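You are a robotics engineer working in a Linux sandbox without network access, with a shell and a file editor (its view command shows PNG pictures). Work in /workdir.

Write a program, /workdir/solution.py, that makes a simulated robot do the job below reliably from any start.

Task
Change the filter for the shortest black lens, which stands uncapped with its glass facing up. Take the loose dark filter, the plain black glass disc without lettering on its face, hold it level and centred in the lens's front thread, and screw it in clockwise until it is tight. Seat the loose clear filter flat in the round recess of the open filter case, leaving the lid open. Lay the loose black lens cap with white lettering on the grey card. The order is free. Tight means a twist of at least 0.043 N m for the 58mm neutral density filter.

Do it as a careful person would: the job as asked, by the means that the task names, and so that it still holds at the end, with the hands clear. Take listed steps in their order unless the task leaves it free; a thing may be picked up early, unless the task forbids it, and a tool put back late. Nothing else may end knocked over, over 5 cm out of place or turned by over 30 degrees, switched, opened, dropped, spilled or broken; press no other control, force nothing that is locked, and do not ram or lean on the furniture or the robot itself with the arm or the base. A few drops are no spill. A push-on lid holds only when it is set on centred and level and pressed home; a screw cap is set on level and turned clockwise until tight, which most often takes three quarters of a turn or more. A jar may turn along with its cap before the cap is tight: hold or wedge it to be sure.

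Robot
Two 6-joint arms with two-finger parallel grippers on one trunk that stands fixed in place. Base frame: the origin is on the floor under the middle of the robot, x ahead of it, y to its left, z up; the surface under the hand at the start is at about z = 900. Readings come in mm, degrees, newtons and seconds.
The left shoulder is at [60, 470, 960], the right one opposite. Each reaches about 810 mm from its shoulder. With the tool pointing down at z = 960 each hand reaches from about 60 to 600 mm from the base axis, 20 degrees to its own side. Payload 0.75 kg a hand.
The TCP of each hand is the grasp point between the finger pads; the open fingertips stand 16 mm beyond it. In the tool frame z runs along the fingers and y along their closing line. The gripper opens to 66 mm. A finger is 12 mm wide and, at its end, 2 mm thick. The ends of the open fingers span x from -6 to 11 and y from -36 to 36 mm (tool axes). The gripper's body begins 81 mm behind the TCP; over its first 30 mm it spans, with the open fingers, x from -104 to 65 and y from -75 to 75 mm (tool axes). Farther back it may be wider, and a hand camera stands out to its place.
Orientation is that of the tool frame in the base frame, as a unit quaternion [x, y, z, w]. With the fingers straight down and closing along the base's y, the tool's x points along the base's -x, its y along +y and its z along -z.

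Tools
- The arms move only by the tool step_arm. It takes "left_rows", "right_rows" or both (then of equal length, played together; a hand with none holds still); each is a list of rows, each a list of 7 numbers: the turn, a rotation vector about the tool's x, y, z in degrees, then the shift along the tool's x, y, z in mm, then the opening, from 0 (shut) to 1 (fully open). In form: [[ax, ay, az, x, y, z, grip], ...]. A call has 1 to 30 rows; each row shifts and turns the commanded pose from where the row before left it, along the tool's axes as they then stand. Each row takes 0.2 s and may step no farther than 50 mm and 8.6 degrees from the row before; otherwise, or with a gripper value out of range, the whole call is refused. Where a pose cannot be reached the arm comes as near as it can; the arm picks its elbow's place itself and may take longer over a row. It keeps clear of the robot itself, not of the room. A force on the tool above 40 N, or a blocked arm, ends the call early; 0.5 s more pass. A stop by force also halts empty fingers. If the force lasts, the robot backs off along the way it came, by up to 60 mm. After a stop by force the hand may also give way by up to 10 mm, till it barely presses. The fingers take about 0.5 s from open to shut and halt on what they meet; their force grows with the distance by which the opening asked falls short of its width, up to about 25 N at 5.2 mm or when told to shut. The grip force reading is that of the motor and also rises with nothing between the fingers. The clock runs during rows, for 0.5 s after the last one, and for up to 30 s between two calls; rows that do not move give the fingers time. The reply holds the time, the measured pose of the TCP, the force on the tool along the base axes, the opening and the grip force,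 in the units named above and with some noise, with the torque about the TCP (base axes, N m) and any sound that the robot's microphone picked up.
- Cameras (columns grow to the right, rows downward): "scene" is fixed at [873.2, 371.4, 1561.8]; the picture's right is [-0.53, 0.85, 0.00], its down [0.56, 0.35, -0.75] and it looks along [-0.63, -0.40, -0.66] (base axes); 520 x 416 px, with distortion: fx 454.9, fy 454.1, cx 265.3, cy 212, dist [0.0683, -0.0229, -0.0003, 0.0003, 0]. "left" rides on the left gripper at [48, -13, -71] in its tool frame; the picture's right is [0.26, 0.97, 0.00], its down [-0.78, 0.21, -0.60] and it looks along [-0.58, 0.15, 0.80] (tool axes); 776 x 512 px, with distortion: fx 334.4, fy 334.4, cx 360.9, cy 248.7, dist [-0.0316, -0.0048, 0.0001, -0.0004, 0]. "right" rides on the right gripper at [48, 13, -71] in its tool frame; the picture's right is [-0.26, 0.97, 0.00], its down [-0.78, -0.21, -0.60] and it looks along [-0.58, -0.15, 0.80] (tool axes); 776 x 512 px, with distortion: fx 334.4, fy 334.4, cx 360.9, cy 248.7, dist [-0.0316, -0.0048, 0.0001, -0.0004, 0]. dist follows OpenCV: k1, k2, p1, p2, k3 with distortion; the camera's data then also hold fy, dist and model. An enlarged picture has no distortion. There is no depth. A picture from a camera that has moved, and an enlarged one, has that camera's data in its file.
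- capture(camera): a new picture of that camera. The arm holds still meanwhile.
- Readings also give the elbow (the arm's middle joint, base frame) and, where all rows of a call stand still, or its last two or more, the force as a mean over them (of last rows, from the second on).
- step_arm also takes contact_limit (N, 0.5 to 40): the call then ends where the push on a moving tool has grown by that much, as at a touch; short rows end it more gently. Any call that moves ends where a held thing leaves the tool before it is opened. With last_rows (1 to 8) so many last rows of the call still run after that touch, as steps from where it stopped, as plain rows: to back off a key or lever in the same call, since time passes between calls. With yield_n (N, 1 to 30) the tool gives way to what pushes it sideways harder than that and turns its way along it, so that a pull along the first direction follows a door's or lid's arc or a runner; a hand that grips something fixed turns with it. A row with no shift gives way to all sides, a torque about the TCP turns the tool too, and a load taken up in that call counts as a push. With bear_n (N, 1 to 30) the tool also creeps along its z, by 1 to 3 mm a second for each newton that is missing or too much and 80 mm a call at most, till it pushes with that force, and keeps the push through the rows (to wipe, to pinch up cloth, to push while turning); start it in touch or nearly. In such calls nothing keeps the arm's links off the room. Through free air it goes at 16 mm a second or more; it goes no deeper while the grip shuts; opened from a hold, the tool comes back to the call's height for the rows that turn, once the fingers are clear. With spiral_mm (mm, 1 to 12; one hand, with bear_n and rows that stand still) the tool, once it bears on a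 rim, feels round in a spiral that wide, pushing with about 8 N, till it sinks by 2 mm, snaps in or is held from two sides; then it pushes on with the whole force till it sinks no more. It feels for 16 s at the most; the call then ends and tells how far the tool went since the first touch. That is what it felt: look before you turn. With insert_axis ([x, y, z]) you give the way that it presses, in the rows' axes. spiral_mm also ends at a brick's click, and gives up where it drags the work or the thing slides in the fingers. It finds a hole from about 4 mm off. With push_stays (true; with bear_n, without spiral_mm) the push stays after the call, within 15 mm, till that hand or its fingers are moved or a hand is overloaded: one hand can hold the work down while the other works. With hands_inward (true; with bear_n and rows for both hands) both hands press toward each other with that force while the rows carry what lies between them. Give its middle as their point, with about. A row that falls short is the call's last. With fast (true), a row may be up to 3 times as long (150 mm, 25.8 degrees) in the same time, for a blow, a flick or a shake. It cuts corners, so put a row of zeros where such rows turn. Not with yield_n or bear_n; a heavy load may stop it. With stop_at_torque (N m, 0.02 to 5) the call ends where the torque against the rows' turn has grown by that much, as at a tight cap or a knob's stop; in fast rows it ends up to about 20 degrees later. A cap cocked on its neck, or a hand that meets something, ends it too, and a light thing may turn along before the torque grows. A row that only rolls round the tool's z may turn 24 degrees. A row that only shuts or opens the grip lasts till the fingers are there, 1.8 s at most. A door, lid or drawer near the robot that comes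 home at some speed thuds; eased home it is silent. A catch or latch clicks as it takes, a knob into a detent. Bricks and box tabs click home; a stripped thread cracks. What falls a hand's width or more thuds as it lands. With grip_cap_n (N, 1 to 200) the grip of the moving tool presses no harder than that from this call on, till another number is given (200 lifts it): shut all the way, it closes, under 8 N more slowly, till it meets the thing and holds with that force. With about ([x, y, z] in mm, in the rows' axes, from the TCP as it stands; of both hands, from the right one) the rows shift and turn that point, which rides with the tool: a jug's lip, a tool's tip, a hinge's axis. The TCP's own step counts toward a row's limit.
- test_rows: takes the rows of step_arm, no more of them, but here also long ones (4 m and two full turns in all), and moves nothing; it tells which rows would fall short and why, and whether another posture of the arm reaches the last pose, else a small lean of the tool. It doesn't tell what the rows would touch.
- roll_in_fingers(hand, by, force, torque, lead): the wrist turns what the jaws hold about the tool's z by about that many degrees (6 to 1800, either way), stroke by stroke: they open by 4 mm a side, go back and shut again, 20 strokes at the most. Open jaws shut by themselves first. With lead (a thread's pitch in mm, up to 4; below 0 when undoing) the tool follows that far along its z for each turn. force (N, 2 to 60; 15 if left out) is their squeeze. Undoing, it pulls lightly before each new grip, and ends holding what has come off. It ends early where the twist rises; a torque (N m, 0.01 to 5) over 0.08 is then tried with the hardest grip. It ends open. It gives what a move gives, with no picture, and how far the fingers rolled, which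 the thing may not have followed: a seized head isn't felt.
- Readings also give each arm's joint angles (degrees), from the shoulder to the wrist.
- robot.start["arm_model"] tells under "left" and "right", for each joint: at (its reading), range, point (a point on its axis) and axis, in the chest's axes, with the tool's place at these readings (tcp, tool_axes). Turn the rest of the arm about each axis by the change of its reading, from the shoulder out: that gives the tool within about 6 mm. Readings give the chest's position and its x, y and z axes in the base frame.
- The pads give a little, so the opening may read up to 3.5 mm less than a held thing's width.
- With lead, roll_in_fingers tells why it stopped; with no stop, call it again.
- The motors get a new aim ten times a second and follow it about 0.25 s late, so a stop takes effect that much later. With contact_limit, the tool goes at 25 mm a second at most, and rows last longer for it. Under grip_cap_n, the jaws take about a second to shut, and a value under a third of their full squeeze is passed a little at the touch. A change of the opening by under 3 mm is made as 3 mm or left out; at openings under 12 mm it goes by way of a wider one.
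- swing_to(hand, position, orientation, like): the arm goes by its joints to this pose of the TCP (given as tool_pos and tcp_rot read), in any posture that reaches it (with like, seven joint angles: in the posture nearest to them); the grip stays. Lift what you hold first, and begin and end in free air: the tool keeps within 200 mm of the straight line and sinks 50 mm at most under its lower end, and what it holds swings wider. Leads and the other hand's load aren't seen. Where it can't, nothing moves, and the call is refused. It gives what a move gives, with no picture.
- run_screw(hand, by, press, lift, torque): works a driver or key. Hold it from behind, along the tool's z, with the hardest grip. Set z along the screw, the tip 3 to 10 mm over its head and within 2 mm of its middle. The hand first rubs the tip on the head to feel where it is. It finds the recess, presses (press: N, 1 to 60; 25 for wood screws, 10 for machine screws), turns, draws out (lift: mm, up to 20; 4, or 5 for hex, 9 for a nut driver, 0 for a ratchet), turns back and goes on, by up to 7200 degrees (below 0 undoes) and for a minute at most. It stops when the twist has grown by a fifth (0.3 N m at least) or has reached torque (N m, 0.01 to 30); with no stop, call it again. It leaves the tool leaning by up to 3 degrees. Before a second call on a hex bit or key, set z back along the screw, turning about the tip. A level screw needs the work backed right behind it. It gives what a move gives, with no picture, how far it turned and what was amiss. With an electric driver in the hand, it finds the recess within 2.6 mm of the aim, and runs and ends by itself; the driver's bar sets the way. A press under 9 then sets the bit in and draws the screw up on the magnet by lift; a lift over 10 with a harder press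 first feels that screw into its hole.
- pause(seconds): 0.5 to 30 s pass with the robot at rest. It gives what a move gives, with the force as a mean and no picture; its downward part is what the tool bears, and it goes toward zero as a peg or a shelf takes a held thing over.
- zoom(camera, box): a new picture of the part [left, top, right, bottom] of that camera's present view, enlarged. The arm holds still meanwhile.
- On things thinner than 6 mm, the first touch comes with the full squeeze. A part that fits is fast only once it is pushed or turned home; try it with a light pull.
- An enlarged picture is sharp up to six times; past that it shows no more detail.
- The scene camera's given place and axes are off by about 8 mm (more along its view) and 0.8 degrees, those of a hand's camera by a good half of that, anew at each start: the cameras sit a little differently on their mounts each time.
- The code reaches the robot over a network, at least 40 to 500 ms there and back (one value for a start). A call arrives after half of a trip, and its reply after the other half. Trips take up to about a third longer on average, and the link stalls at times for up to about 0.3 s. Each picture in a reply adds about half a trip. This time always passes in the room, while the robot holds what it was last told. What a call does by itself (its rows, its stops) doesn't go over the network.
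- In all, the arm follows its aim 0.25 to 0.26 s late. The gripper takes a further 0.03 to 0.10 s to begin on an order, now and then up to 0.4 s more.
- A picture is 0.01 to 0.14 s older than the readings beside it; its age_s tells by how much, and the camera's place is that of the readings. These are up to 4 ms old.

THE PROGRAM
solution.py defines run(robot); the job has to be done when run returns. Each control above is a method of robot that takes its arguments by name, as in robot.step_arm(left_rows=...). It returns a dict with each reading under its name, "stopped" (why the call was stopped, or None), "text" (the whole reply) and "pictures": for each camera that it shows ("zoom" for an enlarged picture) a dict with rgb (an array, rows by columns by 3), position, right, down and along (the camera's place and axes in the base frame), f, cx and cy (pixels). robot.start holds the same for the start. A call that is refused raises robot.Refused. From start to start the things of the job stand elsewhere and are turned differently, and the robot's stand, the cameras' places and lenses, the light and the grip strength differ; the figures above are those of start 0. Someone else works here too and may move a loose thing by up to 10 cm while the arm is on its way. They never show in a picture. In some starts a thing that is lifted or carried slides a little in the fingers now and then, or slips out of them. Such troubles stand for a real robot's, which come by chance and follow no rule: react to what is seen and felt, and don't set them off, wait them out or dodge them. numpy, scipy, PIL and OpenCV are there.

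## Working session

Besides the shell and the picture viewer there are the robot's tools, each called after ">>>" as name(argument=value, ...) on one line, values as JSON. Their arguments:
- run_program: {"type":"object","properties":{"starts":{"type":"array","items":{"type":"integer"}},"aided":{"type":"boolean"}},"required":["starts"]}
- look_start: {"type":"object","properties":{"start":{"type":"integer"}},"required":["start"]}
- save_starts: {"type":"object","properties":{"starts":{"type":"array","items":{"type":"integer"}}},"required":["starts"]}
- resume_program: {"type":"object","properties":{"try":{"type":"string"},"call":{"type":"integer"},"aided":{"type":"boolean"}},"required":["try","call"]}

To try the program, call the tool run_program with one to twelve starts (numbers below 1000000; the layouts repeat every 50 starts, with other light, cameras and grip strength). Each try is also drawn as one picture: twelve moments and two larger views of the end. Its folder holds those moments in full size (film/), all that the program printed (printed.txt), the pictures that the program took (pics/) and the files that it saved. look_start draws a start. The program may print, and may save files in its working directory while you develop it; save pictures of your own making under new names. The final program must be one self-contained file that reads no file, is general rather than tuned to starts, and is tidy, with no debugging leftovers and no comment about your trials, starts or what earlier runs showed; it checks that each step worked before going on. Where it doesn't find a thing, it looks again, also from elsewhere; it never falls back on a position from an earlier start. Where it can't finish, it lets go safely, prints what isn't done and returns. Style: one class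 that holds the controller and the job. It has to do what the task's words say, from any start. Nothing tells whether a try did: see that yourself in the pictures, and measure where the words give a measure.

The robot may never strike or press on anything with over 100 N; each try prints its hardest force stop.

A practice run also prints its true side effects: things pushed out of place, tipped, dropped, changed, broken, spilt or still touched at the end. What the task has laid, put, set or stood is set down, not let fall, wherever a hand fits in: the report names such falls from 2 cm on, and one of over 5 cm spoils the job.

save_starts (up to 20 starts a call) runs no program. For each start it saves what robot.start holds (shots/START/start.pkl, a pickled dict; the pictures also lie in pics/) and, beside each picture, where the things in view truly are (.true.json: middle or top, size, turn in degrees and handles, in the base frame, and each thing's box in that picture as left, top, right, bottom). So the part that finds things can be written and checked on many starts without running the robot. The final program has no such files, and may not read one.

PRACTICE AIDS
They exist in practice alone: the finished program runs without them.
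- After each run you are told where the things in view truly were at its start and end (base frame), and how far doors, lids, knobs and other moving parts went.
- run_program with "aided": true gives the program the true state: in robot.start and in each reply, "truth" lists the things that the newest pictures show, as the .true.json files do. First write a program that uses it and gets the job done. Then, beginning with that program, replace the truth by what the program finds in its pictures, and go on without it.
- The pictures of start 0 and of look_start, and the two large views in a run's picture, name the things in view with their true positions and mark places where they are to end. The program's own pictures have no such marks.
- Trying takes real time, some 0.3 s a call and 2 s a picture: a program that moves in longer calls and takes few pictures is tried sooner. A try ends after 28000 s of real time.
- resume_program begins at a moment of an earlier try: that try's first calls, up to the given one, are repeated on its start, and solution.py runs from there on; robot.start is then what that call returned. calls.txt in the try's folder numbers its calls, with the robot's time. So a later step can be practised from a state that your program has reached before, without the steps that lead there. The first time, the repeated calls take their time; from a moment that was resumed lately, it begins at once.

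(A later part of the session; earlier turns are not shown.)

View /workdir/v/a.png

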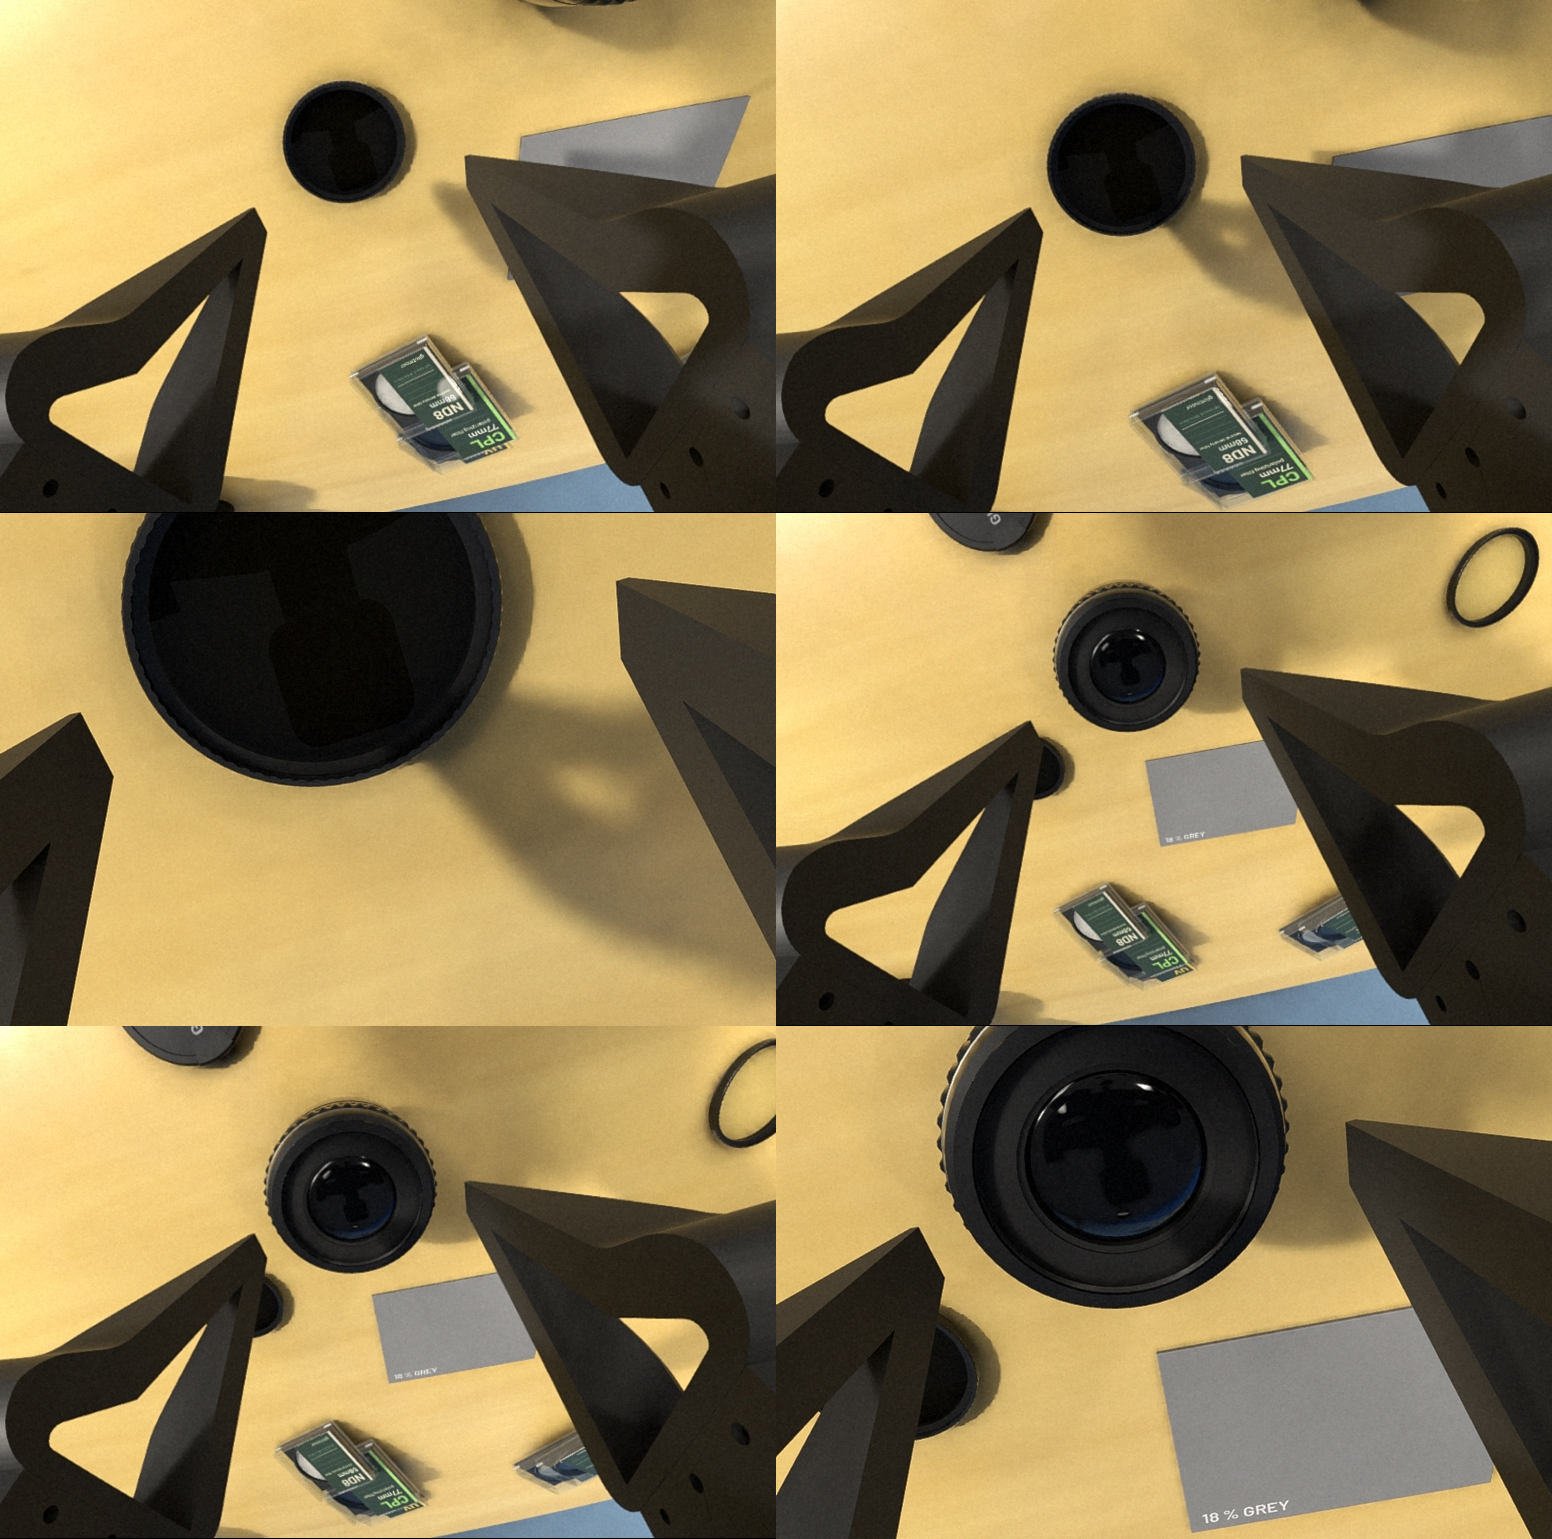

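View /workdir/v/b.png

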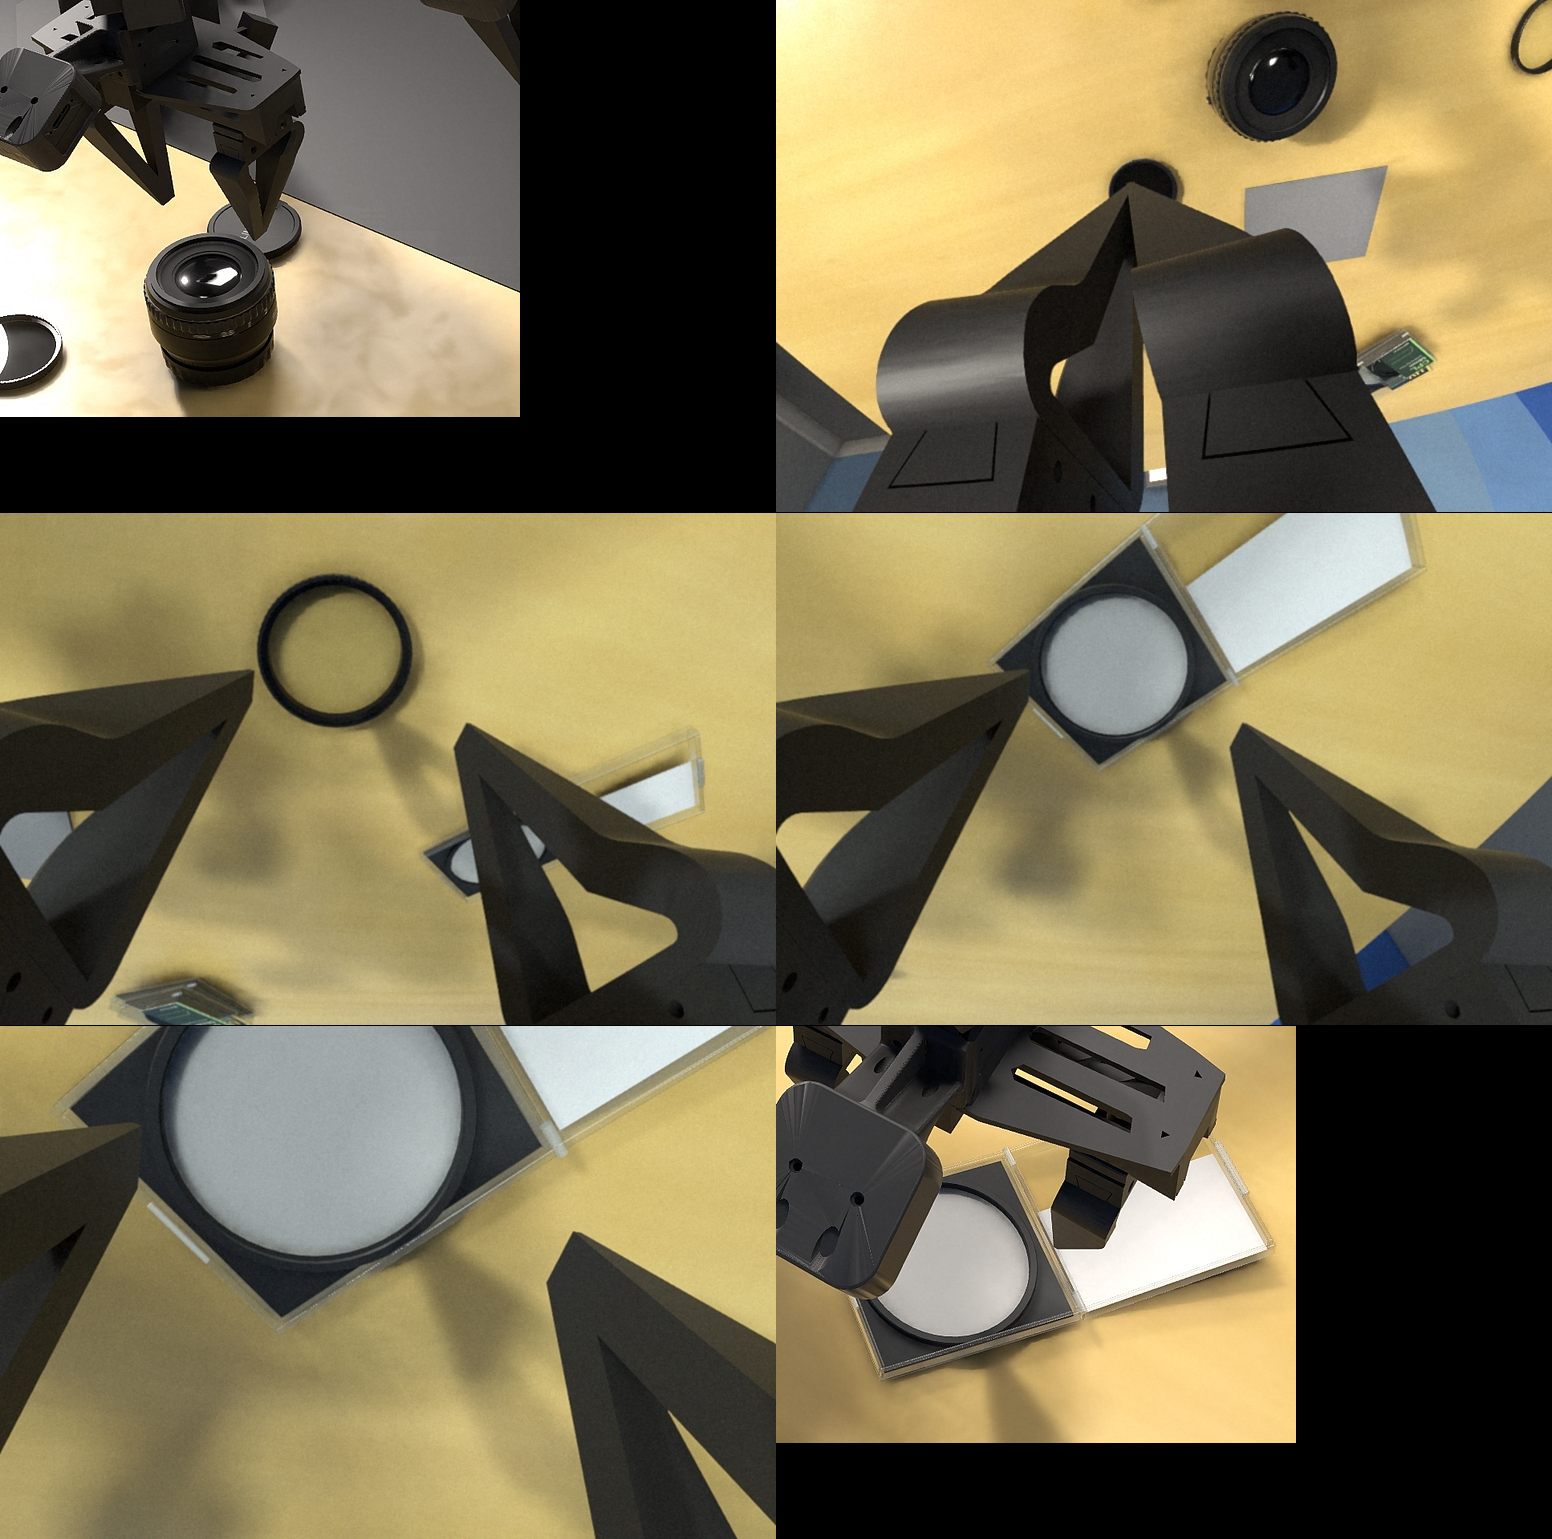

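```bash
cd /workdir; mkdir -p dev; cat > dev/base.py <<'E'
import numpy as np, pickle, cv2
from scipy.spatial.transform import Rotation as Rot
np.set_printoptions(suppress=True,linewidth=200)
DOWN=np.array([[-1,0,0],[0,1,0],[0,0,-1.]])
ACT=[0,1,3,4,5,6]
def rotv(v): return Rot.from_rotvec(np.asarray(v,float),degrees=True).as_matrix()
def logr(R): return Rot.from_matrix(R).as_rotvec(degrees=True)
class Kin:
    def __init__(s,m):
        s.at=np.array(m['at'])[ACT]; s.pt=np.array(m['point'])[ACT]+[0,0,960]; s.ax=np.array(m['axis'])[ACT]
        s.ax/=np.linalg.norm(s.ax,axis=1)[:,None]
        s.p=np.array(m['tcp'])+[0,0,960]; s.R=Rot.from_matrix(np.array(m['tool_axes']).T).as_matrix()
    def fk(s,q,jac=False):
        R=np.eye(3);t=np.zeros(3);P=[];A=[]
        for i in range(6):
            P.append(R@s.pt[i]+t);A.append(R@s.ax[i])
            Ri=rotv(s.ax[i]*(q[i]-s.at[i])); t=t+R@(s.pt[i]-Ri@s.pt[i]); R=R@Ri
        p=R@s.p+t; Q=R@s.R
        if not jac: return p,Q
        J=np.array([np.r_[np.cross(a,p-c)*np.pi/180,a] for a,c in zip(A,P)]).T
        return p,Q,J
    def ik(s,p,R,q):
        q=np.array(q,float)
        for i in range(50):
            a,Q,J=s.fk(q,True); e=np.r_[p-a,logr(R@Q.T)]
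            if np.abs(e).max()<1e-4: break
            d=np.linalg.solve(J.T@J+1e-4*np.eye(6),J.T@e); q+=d*min(1,15/np.abs(d).max()); q[2]=max(q[2],12)
        return q
class Dev:
    def __init__(s,robot):
        s.r=robot; s.last=dict(robot.start); s.log=[('start',robot.start,None)]
        s.T={t['name']:t for t in robot.start.get('truth',[]) if 'centre' in t}
        s.cmd={h:s.pose(h) for h in ('left','right')}
        s.kin={h:Kin(robot.start['arm_model'][h]) for h in ('left','right')} if 'arm_model' in robot.start else None
        s.g={'left':1,'right':1}
    def at(s,n): return np.array(s.T[n]['centre'])
    def pose(s,h): return np.array(s.last[h+'_tool_pos']),Rot.from_quat(s.last[h+'_tcp_rot']).as_matrix()
    def q(s,h): return np.array(s.last[h+'_joint angles'])[ACT]
    def rec(s,r,name):
        s.last.update(r); s.log.append((name,r,dict(s.cmd))); return r
    def move(s,h,p,R,g=None,step=25,still=2,name='move',say=True,**k):
        if g is not None: s.g[h]=g
        g=s.g[h]
        p0,R0=s.cmd[h]; p=np.array(p,float)
        rv=logr(R0.T@R)
        n=int(max(1,np.ceil(np.linalg.norm(p-p0)/step),np.ceil(np.linalg.norm(rv)/8)))
        rows=[];Rk=R0
        for i in range(n):
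            rows.append(list(rv/n)+list(Rk.T@(p-p0)/n)+[g]); Rk=Rk@rotv(rv/n)
        rows+=[[0]*6+[g]]*still
        s.cmd[h]=(p,R)
        while rows:
            r=s.rec(s.r.step_arm(**{h+'_rows':[[float(x) for x in w] for w in rows[:30]]},**k),name); rows=rows[30:]
        q,Q=s.pose(h)
        if say: print(name,h,p.round(1),'err',(q-p).round(1),logr(Q@R.T).round(2),'F',r[h+'_wrist_force'],r['time_s'],r['stopped'])
        return r
    def cap(s,c,name='cap'): return s.rec(s.r.capture(camera=c),name)['pictures'][c]
    def zoom(s,c,box,name='zoom'): return s.rec(s.r.zoom(camera=c,box=[int(b) for b in box]),name)['pictures']['zoom']
    def save(s): pickle.dump(s.log,open('log.pkl','wb'))
def aim(yaw=0,tilt=0): return rotv([0,0,yaw])@rotv([0,-tilt,0])@DOWN
E
cat > dev/e1.py <<'E'
def run(robot):
    d=Dev(robot); h='right'; K=d.kin[h]
    print(robot.test_rows(right_rows=[[0,0,0,0,0,-2000,1]])['text'])
    print(robot.test_rows(right_rows=[[0,0,0,0,0,0,1]]))
    nd=d.at('58mm neutral density filter')
    r=d.rec(robot.swing_to(hand=h,position=list(nd+[0,0,100]),orientation=[0,1,0,0]),'swing'); print(r['text'])
    d.cmd[h]=(nd+[0,0,100],DOWN)
    d.move(h,nd+[0,0,100],DOWN)
    d.move(h,nd+[0,0,55],DOWN)
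    q0=K.ik(nd+[0,0,55],DOWN,d.q(h))
    for j in range(6):
        for a in [1,2,3,1.5,0,-1.5,-3,-1.5,0]:
            c=q0.copy(); c[j]+=a*(1 if j<3 else 2)*(0.5 if j==0 else 1)
            r=d.move(h,*K.fk(c),say=False,name='j%d'%j)
            q=K.ik(*d.pose(h),d.q(h)); J=K.fk(q,True)[2]
            W=np.r_[r[h+'_mean force'],r[h+'_moment']]
            tau=J[:3].T@W[:3]*180/np.pi/1000+J[3:].T@W[3:]
            print(j,a,'lag',(c-q).round(2),'read',(c-d.q(h)).round(1),'tau',tau.round(2))
            if a in(3,0,-3): d.zoom(h,[210,60,510,260],'z%d'%j)
    for i in range(3):
        r=d.rec(robot.pause(seconds=5),'pause'); print(r[h+'_tool_pos'],r[h+'_mean force'])
    d.save()
E
cat dev/base.py dev/e1.py > solution.py
```

```text
(no output)
```

>>> run_program(starts=[0], aided=true)

```text
start 0: the program crashed; ended at 0 s after 1 calls; force stops 0; side effects: none; picture: runs/005_start0/film.png
truly, at the start (base frame, mm): standard prime lens middle [380.0, -120.0, 936.0], turned -90.0 degrees; 58mm UV filter middle [405.0, 121.0, 903.0], turned 66.0 degrees; 58mm UV filter case top [511.0, 247.0, 903.0], turned -131.0 degrees; standard prime front cap middle [284.0, -168.0, 904.0], turned -169.0 degrees; plastic grey card middle [530.0, -71.0, 901.0], turned 84.0 degrees; standard lens focus ring middle [380.0, -120.0, 949.0], turned to 0.0 degrees (shut 0.0, open 110.0); standard prime rear cap middle [380.0, -120.0, 907.0], turned -90.0 degrees; 58mm neutral density filter middle [450.0, -220.0, 903.0], turned -90.0 degrees; 58mm UV filter case lid middle [451.0, 298.0, 905.0], turned to 175.0 degrees (shut 0.0, open 175.0); 58mm UV filter case middle [511.0, 247.0, 904.0], turned -131.0 degrees
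truly, at the end (base frame, mm): standard prime lens middle [380.0, -120.0, 936.0], turned -90.0 degrees; 58mm UV filter middle [405.0, 121.0, 903.0], turned 66.0 degrees; 58mm UV filter case top [511.0, 247.0, 903.0], turned -131.0 degrees; standard prime front cap middle [284.0, -168.0, 904.0], turned -169.0 degrees; plastic grey card middle [530.0, -71.0, 901.0], turned 84.0 degrees; standard lens focus ring middle [380.0, -120.0, 949.0], turned to 0.0 degrees (shut 0.0, open 110.0); standard prime rear cap middle [380.0, -120.0, 907.0], turned -90.0 degrees; 58mm neutral density filter middle [450.0, -220.0, 903.0], turned -90.0 degrees; 58mm UV filter case lid middle [451.0, 298.0, 905.0], turned to 175.0 degrees (shut 0.0, open 175.0); 58mm UV filter case middle [511.0, 247.0, 904.0], turned -131.0 degrees
truly, parts that move: standard lens focus ring turns from 0 (shut) to 110 (open) degrees: 0 at the start, 0 to 0 on the way, 0 at the end; 58mm UV filter case lid turns from 0 (shut) to 175 (open) degrees: 175 at the start, 175 to 175 on the way, 175 at the end
Traceback (most recent call last):
  File "solution.py", line 63, in run
    print(robot.test_rows(right_rows=[[0,0,0,0,0,-2000,1]])['text'])
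          ~~~~~~~~~~~~~~~^^^^^^^^^^^^^^^^^^^^^^^^^^^^^^^^^^
Refused: -2000 is not a number from -1500 to 1500
```

```bash
cd /workdir; cut -c1-400 $(ls -d runs/* | tail -1)/printed.txt
```

```text
Traceback (most recent call last):
  File "solution.py", line 63, in run
    print(robot.test_rows(right_rows=[[0,0,0,0,0,-2000,1]])['text'])
          ~~~~~~~~~~~~~~~^^^^^^^^^^^^^^^^^^^^^^^^^^^^^^^^^^
Refused: -2000 is not a number from -1500 to 1500
```

```bash
cd /workdir; sed -i 's/-2000/-1000/' dev/e1.py; cat dev/base.py dev/e1.py > solution.py
```

```text
(no output)
```

>>> run_program(starts=[0], aided=true)

```text
start 0: the program ran to its end; ended at 90 s after 86 calls; force stops 0; side effects: none; picture: runs/006_start0/film.png
truly, at the start (base frame, mm): standard prime lens middle [380.0, -120.0, 936.0], turned -90.0 degrees; 58mm UV filter middle [405.0, 121.0, 903.0], turned 66.0 degrees; 58mm UV filter case top [511.0, 247.0, 903.0], turned -131.0 degrees; standard prime front cap middle [284.0, -168.0, 904.0], turned -169.0 degrees; plastic grey card middle [530.0, -71.0, 901.0], turned 84.0 degrees; standard lens focus ring middle [380.0, -120.0, 949.0], turned to 0.0 degrees (shut 0.0, open 110.0); standard prime rear cap middle [380.0, -120.0, 907.0], turned -90.0 degrees; 58mm neutral density filter middle [450.0, -220.0, 903.0], turned -90.0 degrees; 58mm UV filter case lid middle [451.0, 298.0, 905.0], turned to 175.0 degrees (shut 0.0, open 175.0); 58mm UV filter case middle [511.0, 247.0, 904.0], turned -131.0 degrees
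truly, at the end (base frame, mm): standard prime lens middle [380.0, -120.0, 936.0], turned -90.0 degrees; 58mm UV filter middle [405.0, 121.0, 903.0], turned 66.0 degrees; 58mm UV filter case top [511.0, 247.0, 903.0], turned -131.0 degrees; standard prime front cap middle [284.0, -168.0, 904.0], turned -169.0 degrees; plastic grey card middle [530.0, -71.0, 901.0], turned 84.0 degrees; 58mm neutral density filter middle [450.0, -220.0, 903.0], turned -90.0 degrees; standard lens focus ring middle [380.0, -120.0, 949.0], turned to 0.0 degrees (shut 0.0, open 110.0); standard prime rear cap middle [380.0, -120.0, 907.0], turned -90.0 degrees; 58mm neutral density filter case lid middle [650.0, -227.0, 922.0], turned to -0.0 degrees (shut 0.0, open 175.0); 58mm neutral density filter case middle [652.0, -227.0, 913.0], turned -71.0 degrees; 77mm polarizing filter case lid middle [711.0, -205.0, 923.0], turned to -0.0 degrees (shut 0.0, open 175.0); 77mm polarizer ring middle [711.0, -205.0, 920.0], turned to -0.0 degrees (shut 0.0, open 360.0); 77mm polarizing filter middle [712.0, -205.0, 916.0], turned -56.0 degrees; 77mm polarizing filter case middle [713.0, -205.0, 914.0], turned -71.0 degrees; 77mm UV filter case lid middle [780.0, -203.0, 912.0], turned to -0.0 degrees (shut 0.0, open 175.0); 77mm UV filter middle [779.0, -203.0, 906.0], turned -46.0 degrees
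truly, parts that move: standard lens focus ring turns from 0 (shut) to 110 (open) degrees: 0 at the start, 0 to 0 on the way, 0 at the end; 58mm UV filter case lid turns from 0 (shut) to 175 (open) degrees: 175 at the start, 175 to 175 on the way, 175 at the end; 58mm neutral density filter case lid turns from 0 (shut) to 175 (open) degrees: -0 at the start, -0 to -0 on the way, -0 at the end; 77mm polarizing filter case lid turns from 0 (shut) to 175 (open) degrees: -0 at the start, -0 to -0 on the way, -0 at the end; 77mm polarizer ring turns from 0 (shut) to 360 (open) degrees: -0 at the start, -0 to -0 on the way, -0 at the end; 77mm UV filter case lid turns from 0 (shut) to 175 (open) degrees: -0 at the start, -0 to -0 on the way, -0 at the end
-0.59 -0.46  0.27  0.2  -0.03] read [-0.  -0.5 -0.5  0.2  0.2 -0.1] tau [-0.26 -0.91 -1.32 -0.21 -0.41  0.  ]
4 1 lag [-0.1  -0.49 -0.65  0.2   0.69 -0.14] read [-0.1 -0.5 -0.6  0.2  0.6 -0.1] tau [-0.31 -0.48 -0.28 -0.14 -0.27 -0.03]
4 2 lag [-0.16 -0.62 -0.44  0.27  0.39 -0.1 ] read [-0.1 -0.6 -0.6  0.2  0.5 -0.1] tau [ 0.04  0.02  0.75  0.02  0.28 -0.03]
4 3 lag [-0.08 -0.56 -0.55  0.12  0.49  0.01] read [-0.1 -0.6 -0.6  0.2  0.5 -0.1] tau [ 0.04  0.04  0.88  0.04  0.37 -0.  ]
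4 1.5 lag [-0.1  -0.58 -0.49  0.24 -0.44 -0.03] read [-0.1 -0.6 -0.5  0.2 -0.4 -0.1] tau [-0.17  0.43  1.99 -0.07  1.57 -0.02]
4 0 lag [-0.11 -0.64 -0.4   0.22 -0.32 -0.04] read [-0.1 -0.6 -0.5  0.2 -0.3 -0.1] tau [ 0.03  0.03  1.21  0.06  1.23 -0.01]
4 -1.5 lag [-0.11 -0.65 -0.41  0.2  -0.57 -0.04] read [-0.1 -0.6 -0.5  0.2 -0.6 -0.1] tau [0.02 1.1  3.64 0.02 2.59 0.03]
4 -3 lag [-0.05 -0.61 -0.44 -0.12 -0.25  0.1 ] read [-0.  -0.6 -0.5 -0.1 -0.2  0.1] tau [ 0.39 -0.58 -0.25  0.07  0.33  0.02]
4 -1.5 lag [-0.02 -0.68 -0.37 -0.11  0.44  0.12] read [-0.  -0.6 -0.5 -0.1  0.5  0.1] tau [ 0.15 -0.43 -0.27  0.09 -0.28  0.05]
4 0 lag [-0.03 -0.63 -0.49 -0.12  0.51  0.1 ] read [-0.  -0.6 -0.5 -0.2  0.5  0.1] tau [ 0.13 -0.08  0.2   0.09 -0.1   0.07]
5 1 lag [-0.04 -0.67 -0.39 -0.13  0.04  0.27] read [-0.  -0.6 -0.5 -0.2  0.   0.3] tau [ 0.05  0.46  1.88  0.02  0.96 -0.  ]
5 2 lag [-0.03 -0.67 -0.38 -0.15  0.03  0.33] read [-0.  -0.6 -0.5 -0.2  0.   0.3] tau [-0.09  0.59  2.2  -0.1   1.23 -0.06]
5 3 lag [-0.01 -0.68 -0.36 -0.17  0.03  0.18] read [-0.  -0.6 -0.4 -0.2  0.   0.2] tau [ 0.01  0.72  2.21  0.04  1.17 -0.01]
5 1.5 lag [-0.03 -0.69 -0.32 -0.14 -0.   -0.1 ] read [-0.  -0.7 -0.4 -0.2  0.  -0.1] tau [-0.23  0.46  2.05 -0.01  1.13  0.08]
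5 0 lag [-0.08 -0.75 -0.22 -0.02 -0.11 -0.31] read [-0.  -0.7 -0.4 -0.2  0.  -0.2] tau [0.1  0.73 2.2  0.07 1.14 0.01]
5 -1.5 lag [-0.03 -0.78 -0.15 -0.14 -0.18 -0.26] read [-0.  -0.7 -0.3 -0.2 -0.1 -0.3] tau [-0.17  0.59  2.24 -0.01  1.23  0.05]
5 -3 lag [-0.05 -0.79 -0.16 -0.11 -0.17 -0.29] read [-0.  -0.7 -0.4 -0.2 -0.1 -0.3] tau [-0.01 -0.53 -0.65  0.05 -0.35  0.06]
5 -1.5 lag [-0.04 -0.79 -0.16 -0.14 -0.17  0.31] read [-0.  -0.7 -0.3 -0.2 -0.1  0.4] tau [ 0.07  0.62  2.07  0.02  1.09 -0.02]
5 0 lag [-0.02 -0.8  -0.13 -0.17 -0.19  0.25] read [-0.  -0.7 -0.3 -0.2 -0.1  0.2] tau [ 0.02  0.54  2.01 -0.06  1.09 -0.06]
[448.6, -220.0, 950.9] [-4.72, -3.07, -1.08]
[448.7, -220.0, 950.8] [-3.36, -2.1, -0.48]
[448.7, -220.0, 950.7] [-2.41, -1.58, -0.18]
```

```bash
cd /workdir; cut -c1-300 $(ls -d runs/* | tail -1)/printed.txt
```

```text
right hand would fall short: row 1 (row 1: joint 5 at its end (1 is at the shoulder); short by 947.0 mm and 0.0 degrees; no clear posture reaches the last pose from here)
{'stopped': None, 'text': 'every row is in reach', 'every row is in reach': '', 'truth': [{'name': 'standard prime lens', 'centre': [380.0, -120.0, 936.0], 'size': [74.0, 74.0, 55.0], 'yaw': -90.0, 'tilt': 0, 'foot_top_z': [908.0, 963.0]}, {'name': '58mm UV filter', 'centre': [405.0, 121.0, 903.0], 
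time_s: 1.5
left_tool_pos: [283.7, 62.4, 1113.1]
left_tcp_rot: [0.001, 1.0, 0.006, -0.004]
left_wrist_force: [4.2, -6.4, 7.1]
left_moment: [0.31, 0.19, -0.04]
left_finger_gap: 66.0
left_grip_force: 0.0
left_joint angles: [61.2, 27.1, 0.0, 40.8, 0.0, 112.9, 61.1]
left_elbow: [150.9, 303.9, 1199.9]
right_tool_pos: [448.7, -219.1, 1002.2]
right_tcp_rot: [-0.001, 1.0, -0.003, -0.004]
right_wrist_force: [2.3, 1.9, 6.0]
right_moment: [-0.16, 0.3, -0.01]
right_finger_gap: 66.0
right_grip_force: 0.1
right_joint angles: [32.9, 21.4, 0.0, 71.6, 0.0, 87.5, 32.7]
right_elbow: [198.8, -380.9, 1218.2]
chest position: [-0.0, -0.1, 960.1]
chest axes: [[1.0, 0.0, 0.0], [0.0, 1.0, 0.0], [0.0, 0.0, 1.0]]
move right [ 450. -220. 1003.] err [-0.7  0.7 -1.6] [-0.34  0.46  0.11] F [1.3, 2.5, 5.3] 2.7 None
move right [ 450. -220.  958.] err [-0.7  0.4 -1.1] [-0.34  0.46  0.11] F [2.5, 1.6, 6.4] 4.2 None
0 1 lag [ 0.14 -0.39  0.19  0.04 -0.37  0.09] read [ 0.2 -0.4  0.1  0.  -0.3  0. ] tau [-0.32 -2.42 -2.   -0.07 -0.19  0.03]
0 2 lag [ 0.11 -0.43  0.23  0.04 -0.37  0.01] read [ 0.2 -0.4  0.1  0.  -0.3  0. ] tau [-0.24 -1.49 -0.47 -0.09  0.49 -0.  ]
0 3 lag [ 0.14 -0.41  0.07  0.04 -0.22  0.01] read [ 0.2 -0.4  0.1  0.  -0.3  0. ] tau [-0.28 -1.34 -0.14 -0.12  0.59 -0.03]
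0 1.5 lag [-0.19 -0.48  0.09  0.14 -0.25 -0.05] read [-0.2 -0.4  0.   0.  -0.3  0. ] tau [ 0.41 -1.76 -1.04  0.21  0.15  0.04]
0 0 lag [-0.18 -0.42 -0.03  0.04 -0.11  0.04] read [-0.1 -0.4  0.   0.  -0.3  0. ] tau [ 0.15 -1.78 -0.91  0.04  0.25 -0.04]
0 -1.5 lag [-0.23 -0.43 -0.02 -0.02 -0.21  0.07] read [-0.2 -0.4  0.   0.  -0.3  0. ] tau [ 0.21 -1.    0.38  0.1   0.64 -0.02]
0 -3 lag [-0.17 -0.43 -0.07 -0.01 -0.17  0.08] read [-0.1 -0.5  0.   0.  -0.3  0. ] tau [ 0.27 -0.85  0.7   0.13  0.81 -0.01]
0 -1.5 lag [ 0.16 -0.44 -0.12 -0.01 -0.1  -0.  ] read [ 0.1 -0.5  0.   0.  -0.3  0. ] tau [-0.25 -0.96  0.36 -0.1   0.64 -0.04]
0 0 lag [ 0.18 -0.54 -0.27  0.02 -0.02 -0.16] read [ 0.2 -0.5 -0.3  0.  -0.1 -0.2] tau [-0.31 -1.05 -0.14 -0.11  0.13  0.02]
1 1 lag [ 0.15 -0.02 -0.28  0.06 -0.09  0.02] read [ 0.2 -0.  -0.3  0.  -0.1  0. ] tau [-0.14 -1.81 -0.94 -0.03  0.45  0.03]
1 2 lag [ 0.05 -0.17 -0.34  0.05  0.03 -0.07] read [ 0.1 -0.2 -0.3  0.  -0.1  0. ] tau [-0.2  -0.9   0.69 -0.1   1.15 -0.04]
1 3 lag [ 0.08 -0.27 -0.31 -0.06  0.08  0.09] read [ 0.1 -0.3 -0.3  0.   0.   0. ] tau [-0.26 -1.06  0.59 -0.11  0.93 -0.01]
1 1.5 lag [ 0.06 -1.8  -0.3  -0.06  0.1   0.07] read [ 0.1 -1.8 -0.3  0.   0.   0. ] tau [-0.14 -0.27 -2.73 -0.07 -2.15 -0.02]
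1 0 lag [ 0.01 -2.31 -0.41 -0.02  0.14 -0.1 ] read [ 0.1 -2.3 -0.4  0.   0.1  0. ] tau [-0.15  0.01 -4.64 -0.01 -3.55  0.02]
1 -1.5 lag [ 0.02 -2.28 -0.48 -0.01  0.19  0.03] read [-0.  -2.3 -0.4  0.   0.1  0. ] tau [-0.1   1.11 -2.51 -0.02 -2.71  0.01]
1 -3 lag [-0.02 -2.3  -0.43  0.09  0.09 -0.04] read [-0.  -2.3 -0.5  0.   0.   0. ] tau [ 0.02  1.33 -2.21  0.03 -2.63 -0.03]
1 -1.5 lag [-0.01 -0.78 -0.41  0.09  0.04 -0.03] read [-0.  -0.8 -0.4  0.   0.   0. ] tau [-0.07 -0.14 -0.51 -0.   -0.61 -0.01]
1 0 lag [ 0.01 -0.07 -0.43  0.01  0.09  0.01] read [-0.  -0.  -0.5  0.   0.1  0. ] tau [-0.05 -1.83 -0.93  0.02  0.12 -0.02]
2 1 lag [ 0.03 -0.18 -0.15  0.02  0.09  0.02] read [-0.  -0.1 -0.2  0.   0.1  0. ] tau [ 0.07 -2.29 -2.08  0.05 -0.36 -0.01]
2 2 lag [ 0.04 -0.35 -0.1  -0.05  0.04 -0.06] read [-0.  -0.3 -0.2  0.   0.1  0. ] tau [-0.11 -1.7  -0.88 -0.02 -0.07 -0.01]
2 3 lag [-0.01 -0.25 -0.25  0.06  0.2  -0.02] read [-0.  -0.3 -0.2  0.   0.1  0. ] tau [-0.1  -2.04 -2.14 -0.08 -0.45 -0.01]
2 1.5 lag [ 0.   -0.29 -1.14  0.02  0.2  -0.  ] read [-0.  -0.3 -1.1  0.   0.1  0. ] tau [-0.17  1.32  4.24 -0.13  2.78 -0.03]
2 0 lag [ 0.01 -0.42 -0.4  -0.01 -0.26  0.01] read [-0.  -0.4 -0.5  0.  -0.3  0. ] tau [-0.42  1.46  5.06 -0.2   3.21 -0.04]
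2 -1.5 lag [-0.06 -0.45 -0.71  0.06 -0.24 -0.08] read [-0.  -0.4 -0.8  0.  -0.3  0. ] tau [-0.15  1.63  5.13 -0.04  3.42  0.  ]
2 -3 lag [-0.01 -0.46 -0.95  0.01 -0.1  -0.02] read [-0.  -0.4 -0.9  0.  -0.2  0. ] tau [-0.16  1.78  4.97 -0.02  3.19  0.06]
2 -1.5 lag [-0.11 -0.45  0.09  0.11 -0.13 -0.13] read [-0.  -0.4  0.1  0.  -0.2  0. ] tau [ 0.05 -2.02 -2.08  0.04 -0.63  0.  ]
2 0 lag [-0.02 -0.5   0.19 -0.06 -0.19 -0.01] read [-0.  -0.4  0.1  0.  -0.2  0. ] tau [ 0.05 -2.21 -2.27  0.03 -0.77  0.01]
3 1 lag [-0.09 -0.49  0.08  0.1  -0.15 -0.07] read [-0.  -0.5  0.   0.  -0.1  0. ] tau [ 0.08 -2.17 -2.58 -0.05 -0.88 -0.01]
3 2 lag [-0.06 -0.43 -0.09  0.05  0.01 -0.09] read [-0.  -0.5  0.   0.  -0.1  0. ] tau [ 0.21 -1.85 -2.05  0.19 -0.82  0.03]
3 3 lag [-0.03 -0.48 -0.09  0.05 -0.04 -0.01] read [-0.  -0.5 -0.1  0.1 -0.1  0. ] tau [ 0.09 -2.2  -2.51  0.05 -0.9  -0.02]
3 1.5 lag [-0.06 -0.56  0.02 -0.03 -0.28 -0.05] read [-0.  -0.5 -0.1 -0.1 -0.2  0. ] tau [ 0.1  -1.05 -0.35  0.11 -0.03 -0.  ]
3 0 lag [-0.02 -0.5  -0.3  -0.02  0.13  0.1 ] read [-0.  -0.5 -0.3  0.   0.   0. ] tau [-0.12 -2.15 -3.07  0.04 -1.03 -0.03]
3 -1.5 lag [-0.04 -0.51 -0.4  -0.29  0.17 -0.01] read [-0.  -0.5 -0.4 -0.3  0.1  0. ] tau [ 0.16 -1.95 -2.67  0.1  -0.83  0.01]
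3 -3 lag [-0.05 -0.54 -0.47  0.02  0.22  0.  ] read [-0.  -0.5 -0.5  0.   0.1  0. ] tau [-0.01 -1.82 -2.85 -0.06 -1.02  0.03]
3 -1.5 lag [-0.   -0.48 -0.59  0.13  0.33  0.05] read [-0.  -0.5 -0.5  0.1  0.2  0. ] tau [-0.19 -1.45 -1.85 -0.31 -0.54 -0.05]
3 0 lag [-0.09 -0.59 -0.46  0.27  0.2  -0.03] read [-0.  -0.5 -0.5  0.2  0.2 -0.1] tau [-0.26 -0.91 -1.32 -0.21 -0.41  0.  ]
4 1 lag [-0.1  -0.49 -0.65  0.2   0.69 -0.14] read [-0.1 -0.5 -0.6  0.2  0.6 -0.1] tau [-0.31 -0.48 -0.28 -0.14 -0.27 -0.03]
4 2 lag [-0.16 -0.62 -0.44  0.27  0.39 -0.1 ] read [-0.1 -0.6 -0.6  0.2  0.5 -0.1] tau [ 0.04  0.02  0.75  0.02  0.28 -0.03]
4 3 lag [-0.08 -0.56 -0.55  0.12  0.49  0.01] read [-0.1 -0.6 -0.6  0.2  0.5 -0.1] tau [ 0.04  0.04  0.88  0.04  0.37 -0.  ]
4 1.5 lag [-0.1  -0.58 -0.49  0.24 -0.44 -0.03] read [-0.1 -0.6 -0.5  0.2 -0.4 -0.1] tau [-0.17  0.43  1.99 -0.07  1.57 -0.02]
4 0 lag [-0.11 -0.64 -0.4   0.22 -0.32 -0.04] read [-0.1 -0.6 -0.5  0.2 -0.3 -0.1] tau [ 0.03  0.03  1.21  0.06  1.23 -0.01]
4 -1.5 lag [-0.11 -0.65 -0.41  0.2  -0.57 -0.04] read [-0.1 -0.6 -0.5  0.2 -0.6 -0.1] tau [0.02 1.1  3.64 0.02 2.59 0.03]
4 -3 lag [-0.05 -0.61 -0.44 -0.12 -0.25  0.1 ] read [-0.  -0.6 -0.5 -0.1 -0.2  0.1] tau [ 0.39 -0.58 -0.25  0.07  0.33  0.02]
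4 -1.5 lag [-0.02 -0.68 -0.37 -0.11  0.44  0.12] read [-0.  -0.6 -0.5 -0.1  0.5  0.1] tau [ 0.15 -0.43 -0.27  0.09 -0.28  0.05]
4 0 lag [-0.03 -0.63 -0.49 -0.12  0.51  0.1 ] read [-0.  -0.6 -0.5 -0.2  0.5  0.1] tau [ 0.13 -0.08  0.2   0.09 -0.1   0.07]
5 1 lag [-0.04 -0.67 -0.39 -0.13  0.04  0.27] read [-0.  -0.6 -0.5 -0.2  0.   0.3] tau [ 0.05  0.46  1.88  0.02  0.96 -0.  ]
5 2 lag [-0.03 -0.67 -0.38 -0.15  0.03  0.33] read [-0.  -0.6 -0.5 -0.2  0.   0.3] tau [-0.09  0.59  2.2  -0.1   1.23 -0.06]
5 3 lag [-0.01 -0.68 -0.36 -0.17  0.03  0.18] read [-0.  -0.6 -0.4 -0.2  0.   0.2] tau [ 0.01  0.72  2.21  0.04  1.17 -0.01]
5 1.5 lag [-0.03 -0.69 -0.32 -0.14 -0.   -0.1 ] read [-0.  -0.7 -0.4 -0.2  0.  -0.1] tau [-0.23  0.46  2.05 -0.01  1.13  0.08]
5 0 lag [-0.08 -0.75 -0.22 -0.02 -0.11 -0.31] read [-0.  -0.7 -0.4 -0.2  0.  -0.2] tau [0.1  0.73 2.2  0.07 1.14 0.01]
5 -1.5 lag [-0.03 -0.78 -0.15 -0.14 -0.18 -0.26] read [-0.  -0.7 -0.3 -0.2 -0.1 -0.3] tau [-0.17  0.59  2.24 -0.01  1.23  0.05]
5 -3 lag [-0.05 -0.79 -0.16 -0.11 -0.17 -0.29] read [-0.  -0.7 -0.4 -0.2 -0.1 -0.3] tau [-0.01 -0.53 -0.65  0.05 -0.35  0.06]
5 -1.5 lag [-0.04 -0.79 -0.16 -0.14 -0.17  0.31] read [-0.  -0.7 -0.3 -0.2 -0.1  0.4] tau [ 0.07  0.62  2.07  0.02  1.09 -0.02]
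5 0 lag [-0.02 -0.8  -0.13 -0.17 -0.19  0.25] read [-0.  -0.7 -0.3 -0.2 -0.1  0.2] tau [ 0.02  0.54  2.01 -0.06  1.09 -0.06]
[448.6, -220.0, 950.9] [-4.72, -3.07, -1.08]
[448.7, -220.0, 950.8] [-3.36, -2.1, -0.48]
[448.7, -220.0, 950.7] [-2.41, -1.58, -0.18]
```

```bash
cd /workdir; cat >> dev/base.py <<'E'
def proj(pic,P):
    R=np.array([pic['right'],pic['down'],pic['along']]); X=(np.atleast_2d(P)-pic['position'])@R.T
    x=X[:,:2]/X[:,2:]
    if 'dist' in pic:
        k=pic['dist']; r2=(x**2).sum(1)[:,None]; x=x*(1+k[0]*r2+k[1]*r2**2)
    return x*[pic['f'],pic.get('fy',pic['f'])]+[pic['cx'],pic['cy']]
E
cat > dev/e2.py <<'E'
def run(robot):
    d=Dev(robot)
    def side(h,P,dist,el,tilt=42,dy=0,z=4.3):
        s=1 if h=='left' else -1
        a=np.degrees(np.arctan2(P[1]-s*470,P[0]-60))+dy
        R=aim(a-s*8,tilt); u=np.array([np.cos(np.radians(a)),np.sin(np.radians(a)),0])
        c=P-dist*u*np.cos(np.radians(el))+[0,0,dist*np.sin(np.radians(el))]
        p=c-R@[48,-13*s,-71]
        d.move(h,p+[0,0,50],R); d.move(h,p,R)
        pic=d.cap(h); u=proj(pic,P)[0]; w=np.array([388,256])/z
        d.zoom(h,np.r_[u-w,u+w]); d.move(h,p+[0,0,90],R)
    nd=d.at('58mm neutral density filter'); ln=d.at('standard prime lens'); cp=d.at('standard prime front cap')
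    cs=d.at('58mm UV filter case'); uv=d.at('58mm UV filter')
    side('right',nd,230,14,dy=-10)
    side('right',ln,240,5,dy=-5,z=3.2)
    side('right',ln+[0,0,20],220,30,25,dy=-5,z=3.2)
    side('right',cp,200,17,dy=-15)
    d.move('right',[300,-350,1100],DOWN)
    side('left',uv,230,14,dy=-20)
    side('left',cs,200,25,35,dy=0,z=3.2)
    side('left',cs,160,50,15,dy=0,z=2.8)
    d.save()
E
cat dev/base.py dev/e2.py > solution.py
```

```text
(no output)
```

>>> run_program(starts=[0], aided=true)

```text
start 0: the program ran to its end; ended at 43 s after 36 calls; force stops 0; side effects: none; picture: runs/007_start0/film.png
truly, at the start (base frame, mm): standard prime lens middle [380.0, -120.0, 936.0], turned -90.0 degrees; 58mm UV filter middle [405.0, 121.0, 903.0], turned 66.0 degrees; 58mm UV filter case top [511.0, 247.0, 903.0], turned -131.0 degrees; standard prime front cap middle [284.0, -168.0, 904.0], turned -169.0 degrees; plastic grey card middle [530.0, -71.0, 901.0], turned 84.0 degrees; standard lens focus ring middle [380.0, -120.0, 949.0], turned to 0.0 degrees (shut 0.0, open 110.0); standard prime rear cap middle [380.0, -120.0, 907.0], turned -90.0 degrees; 58mm neutral density filter middle [450.0, -220.0, 903.0], turned -90.0 degrees; 58mm UV filter case lid middle [451.0, 298.0, 905.0], turned to 175.0 degrees (shut 0.0, open 175.0); 58mm UV filter case middle [511.0, 247.0, 904.0], turned -131.0 degrees
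truly, at the end (base frame, mm): standard prime lens middle [380.0, -120.0, 936.0], turned -90.0 degrees; 58mm UV filter middle [405.0, 121.0, 903.0], turned 66.0 degrees; 58mm UV filter case top [511.0, 247.0, 903.0], turned -131.0 degrees; standard prime front cap middle [284.0, -168.0, 904.0], turned -169.0 degrees; plastic grey card middle [530.0, -71.0, 901.0], turned 84.0 degrees; 58mm UV filter case lid middle [451.0, 298.0, 905.0], turned to 175.0 degrees (shut 0.0, open 175.0); 58mm UV filter case middle [511.0, 247.0, 904.0], turned -131.0 degrees; standard prime focus switch middle [385.0, -158.0, 931.0], slid to 0.0 (shut 0.0, open 4.0); 58mm neutral density filter middle [450.0, -220.0, 903.0], turned -90.0 degrees; standard lens focus ring middle [380.0, -120.0, 949.0], turned to 0.0 degrees (shut 0.0, open 110.0); standard prime rear cap middle [380.0, -120.0, 907.0], turned -90.0 degrees; 58mm polarizing filter case lid middle [757.0, 38.0, 926.0], turned to -0.0 degrees (shut 0.0, open 175.0); 58mm polarizer ring middle [757.0, 37.0, 923.0], turned to 0.0 degrees (shut 0.0, open 360.0); 58mm polarizing filter middle [757.0, 37.0, 919.0], turned -28.0 degrees; 58mm polarizing filter case middle [757.0, 37.0, 917.0], turned -53.0 degrees; 82mm UV filter case lid middle [794.0, 35.0, 912.0], turned to -0.0 degrees (shut 0.0, open 175.0)
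truly, parts that move: standard lens focus ring turns from 0 (shut) to 110 (open) degrees: 0 at the start, 0 to 0 on the way, 0 at the end; 58mm UV filter case lid turns from 0 (shut) to 175 (open) degrees: 175 at the start, 175 to 175 on the way, 175 at the end; 58mm neutral density filter case lid turns from 0 (shut) to 175 (open) degrees: -0 at the start, -0 to -0 on the way, -0 at the end; 77mm polarizing filter case lid turns from 0 (shut) to 175 (open) degrees: -0 at the start, -0 to -0 on the way, -0 at the end; 77mm polarizer ring turns from 0 (shut) to 360 (open) degrees: -0 at the start, -0 to -0 on the way, -0 at the end; standard prime focus switch slides from 0 (shut) to 4 (open) mm: 0 at the start, 0 to 0 on the way, 0 at the end; 58mm polarizing filter case lid turns from 0 (shut) to 175 (open) degrees: -0 at the start, -0 to -0 on the way, -0 at the end; 58mm polarizer ring turns from 0 (shut) to 360 (open) degrees: 0 at the start, 0 to 0 on the way, 0 at the end
move right [ 322.2 -274.7  988. ] err [ 0.1 -0.2 -2.1] [-0.17  0.54  0.13] F [8.4, 10.0, 2.5] 2.8 None
move right [ 322.2 -274.7  938. ] err [1.8 0.  5.8] [ 0.73 -0.5  -0.11] F [0.7, 0.6, 6.8] 4.2 None
move right [ 322.2 -274.7 1028. ] err [-1.1 -0.1 -6.5] [-0.3   0.87  0.24] F [1.8, 1.3, -10.1] 6.3 None
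move right [ 266.8 -225.7  986.3] err [ 0.2 -0.9  6.2] [ 0.61 -0.63 -0.12] F [0.3, -1.4, 6.3] 8.2 None
move right [ 266.8 -225.7  936.3] err [ 0.9 -0.5  6.6] [ 0.79 -0.67 -0.19] F [-0.3, 0.0, 8.5] 9.6 None
move right [ 266.8 -225.7 1026.3] err [-1.4 -1.  -7. ] [-0.65  0.49  0.03] F [1.3, 2.9, -9.3] 11.7 None
move right [ 296.4 -200.4 1071.9] err [-2.6 -1.   1.5] [ 0.54 -0.08  0.37] F [-7.5, -7.5, -8.4] 13.3 None
move right [ 296.4 -200.4 1021.9] err [-0.3 -1.   6.4] [ 0.68 -0.51  0.1 ] F [0.5, 0.6, 6.7] 14.7 None
move right [ 296.4 -200.4 1111.9] err [-0.8 -0.7 -4. ] [-0.13  0.5   0.43] F [-2.5, -2.3, -7.9] 16.9 None
move right [ 200.9 -235.6  991.8] err [1.7 0.4 0.6] [-0.19  0.05 -0.37] F [5.0, 9.5, 3.6] 19.3 None
move right [ 200.9 -235.6  941.8] err [2.4 1.2 5.8] [ 0.73 -0.55 -0.32] F [-0.9, -0.8, 6.9] 20.7 None
move right [ 200.9 -235.6 1031.8] err [ 0.3 -1.1 -5.3] [-0.73  0.17 -0.14] F [1.6, 3.4, -9.8] 22.8 None
move right [ 300. -350. 1100.] err [-1.4 -1.4 -0.4] [0.57 0.   0.23] F [-9.7, -3.6, -9.6] 25.4 None
move left [348.2 247.8 988. ] err [ 0.3 -0.7  5. ] [-0.8  -0.69  0.  ] F [3.8, -3.4, 4.4] 28.6 None
move left [348.2 247.8 938. ] err [-0.1 -1.4  7.7] [-1.05 -0.74 -0.25] F [2.3, 0.8, 6.5] 30.1 None
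move left [ 348.2  247.8 1028. ] err [-1.2  0.7 -6.5] [-0.11  1.1   0.06] F [2.1, -1.6, -8.3] 32.2 None
move left [ 422.   293.  1007.9] err [-4.5  1.8  0.5] [-0.81  0.5  -0.27] F [-11.3, 5.5, -3.1] 34.2 None
move left [422.  293.  957.9] err [ 0.3 -0.2  7.1] [-1.07 -0.37  0.12] F [1.3, -0.6, 8.0] 35.6 None
move left [ 422.   293.  1047.9] err [ -0.5   0.6 -10. ] [-0.23  1.62 -0.18] F [-0.6, -0.5, -10.3] 37.7 None
move left [ 479.6  266.8 1020.4] err [-1.8  2.4  1.8] [-0.9   0.   -0.06] F [-16.0, 6.7, -6.7] 39.3 None
move left [479.6 266.8 970.4] err [0.4 1.7 6.5] [-0.9  -0.35  0.08] F [4.1, -0.7, 7.0] 40.7 None
move left [ 479.6  266.8 1060.4] err [  0.2   1.  -12.8] [-0.12  1.69 -0.14] F [-3.7, 1.4, -10.0] 42.9 None
```

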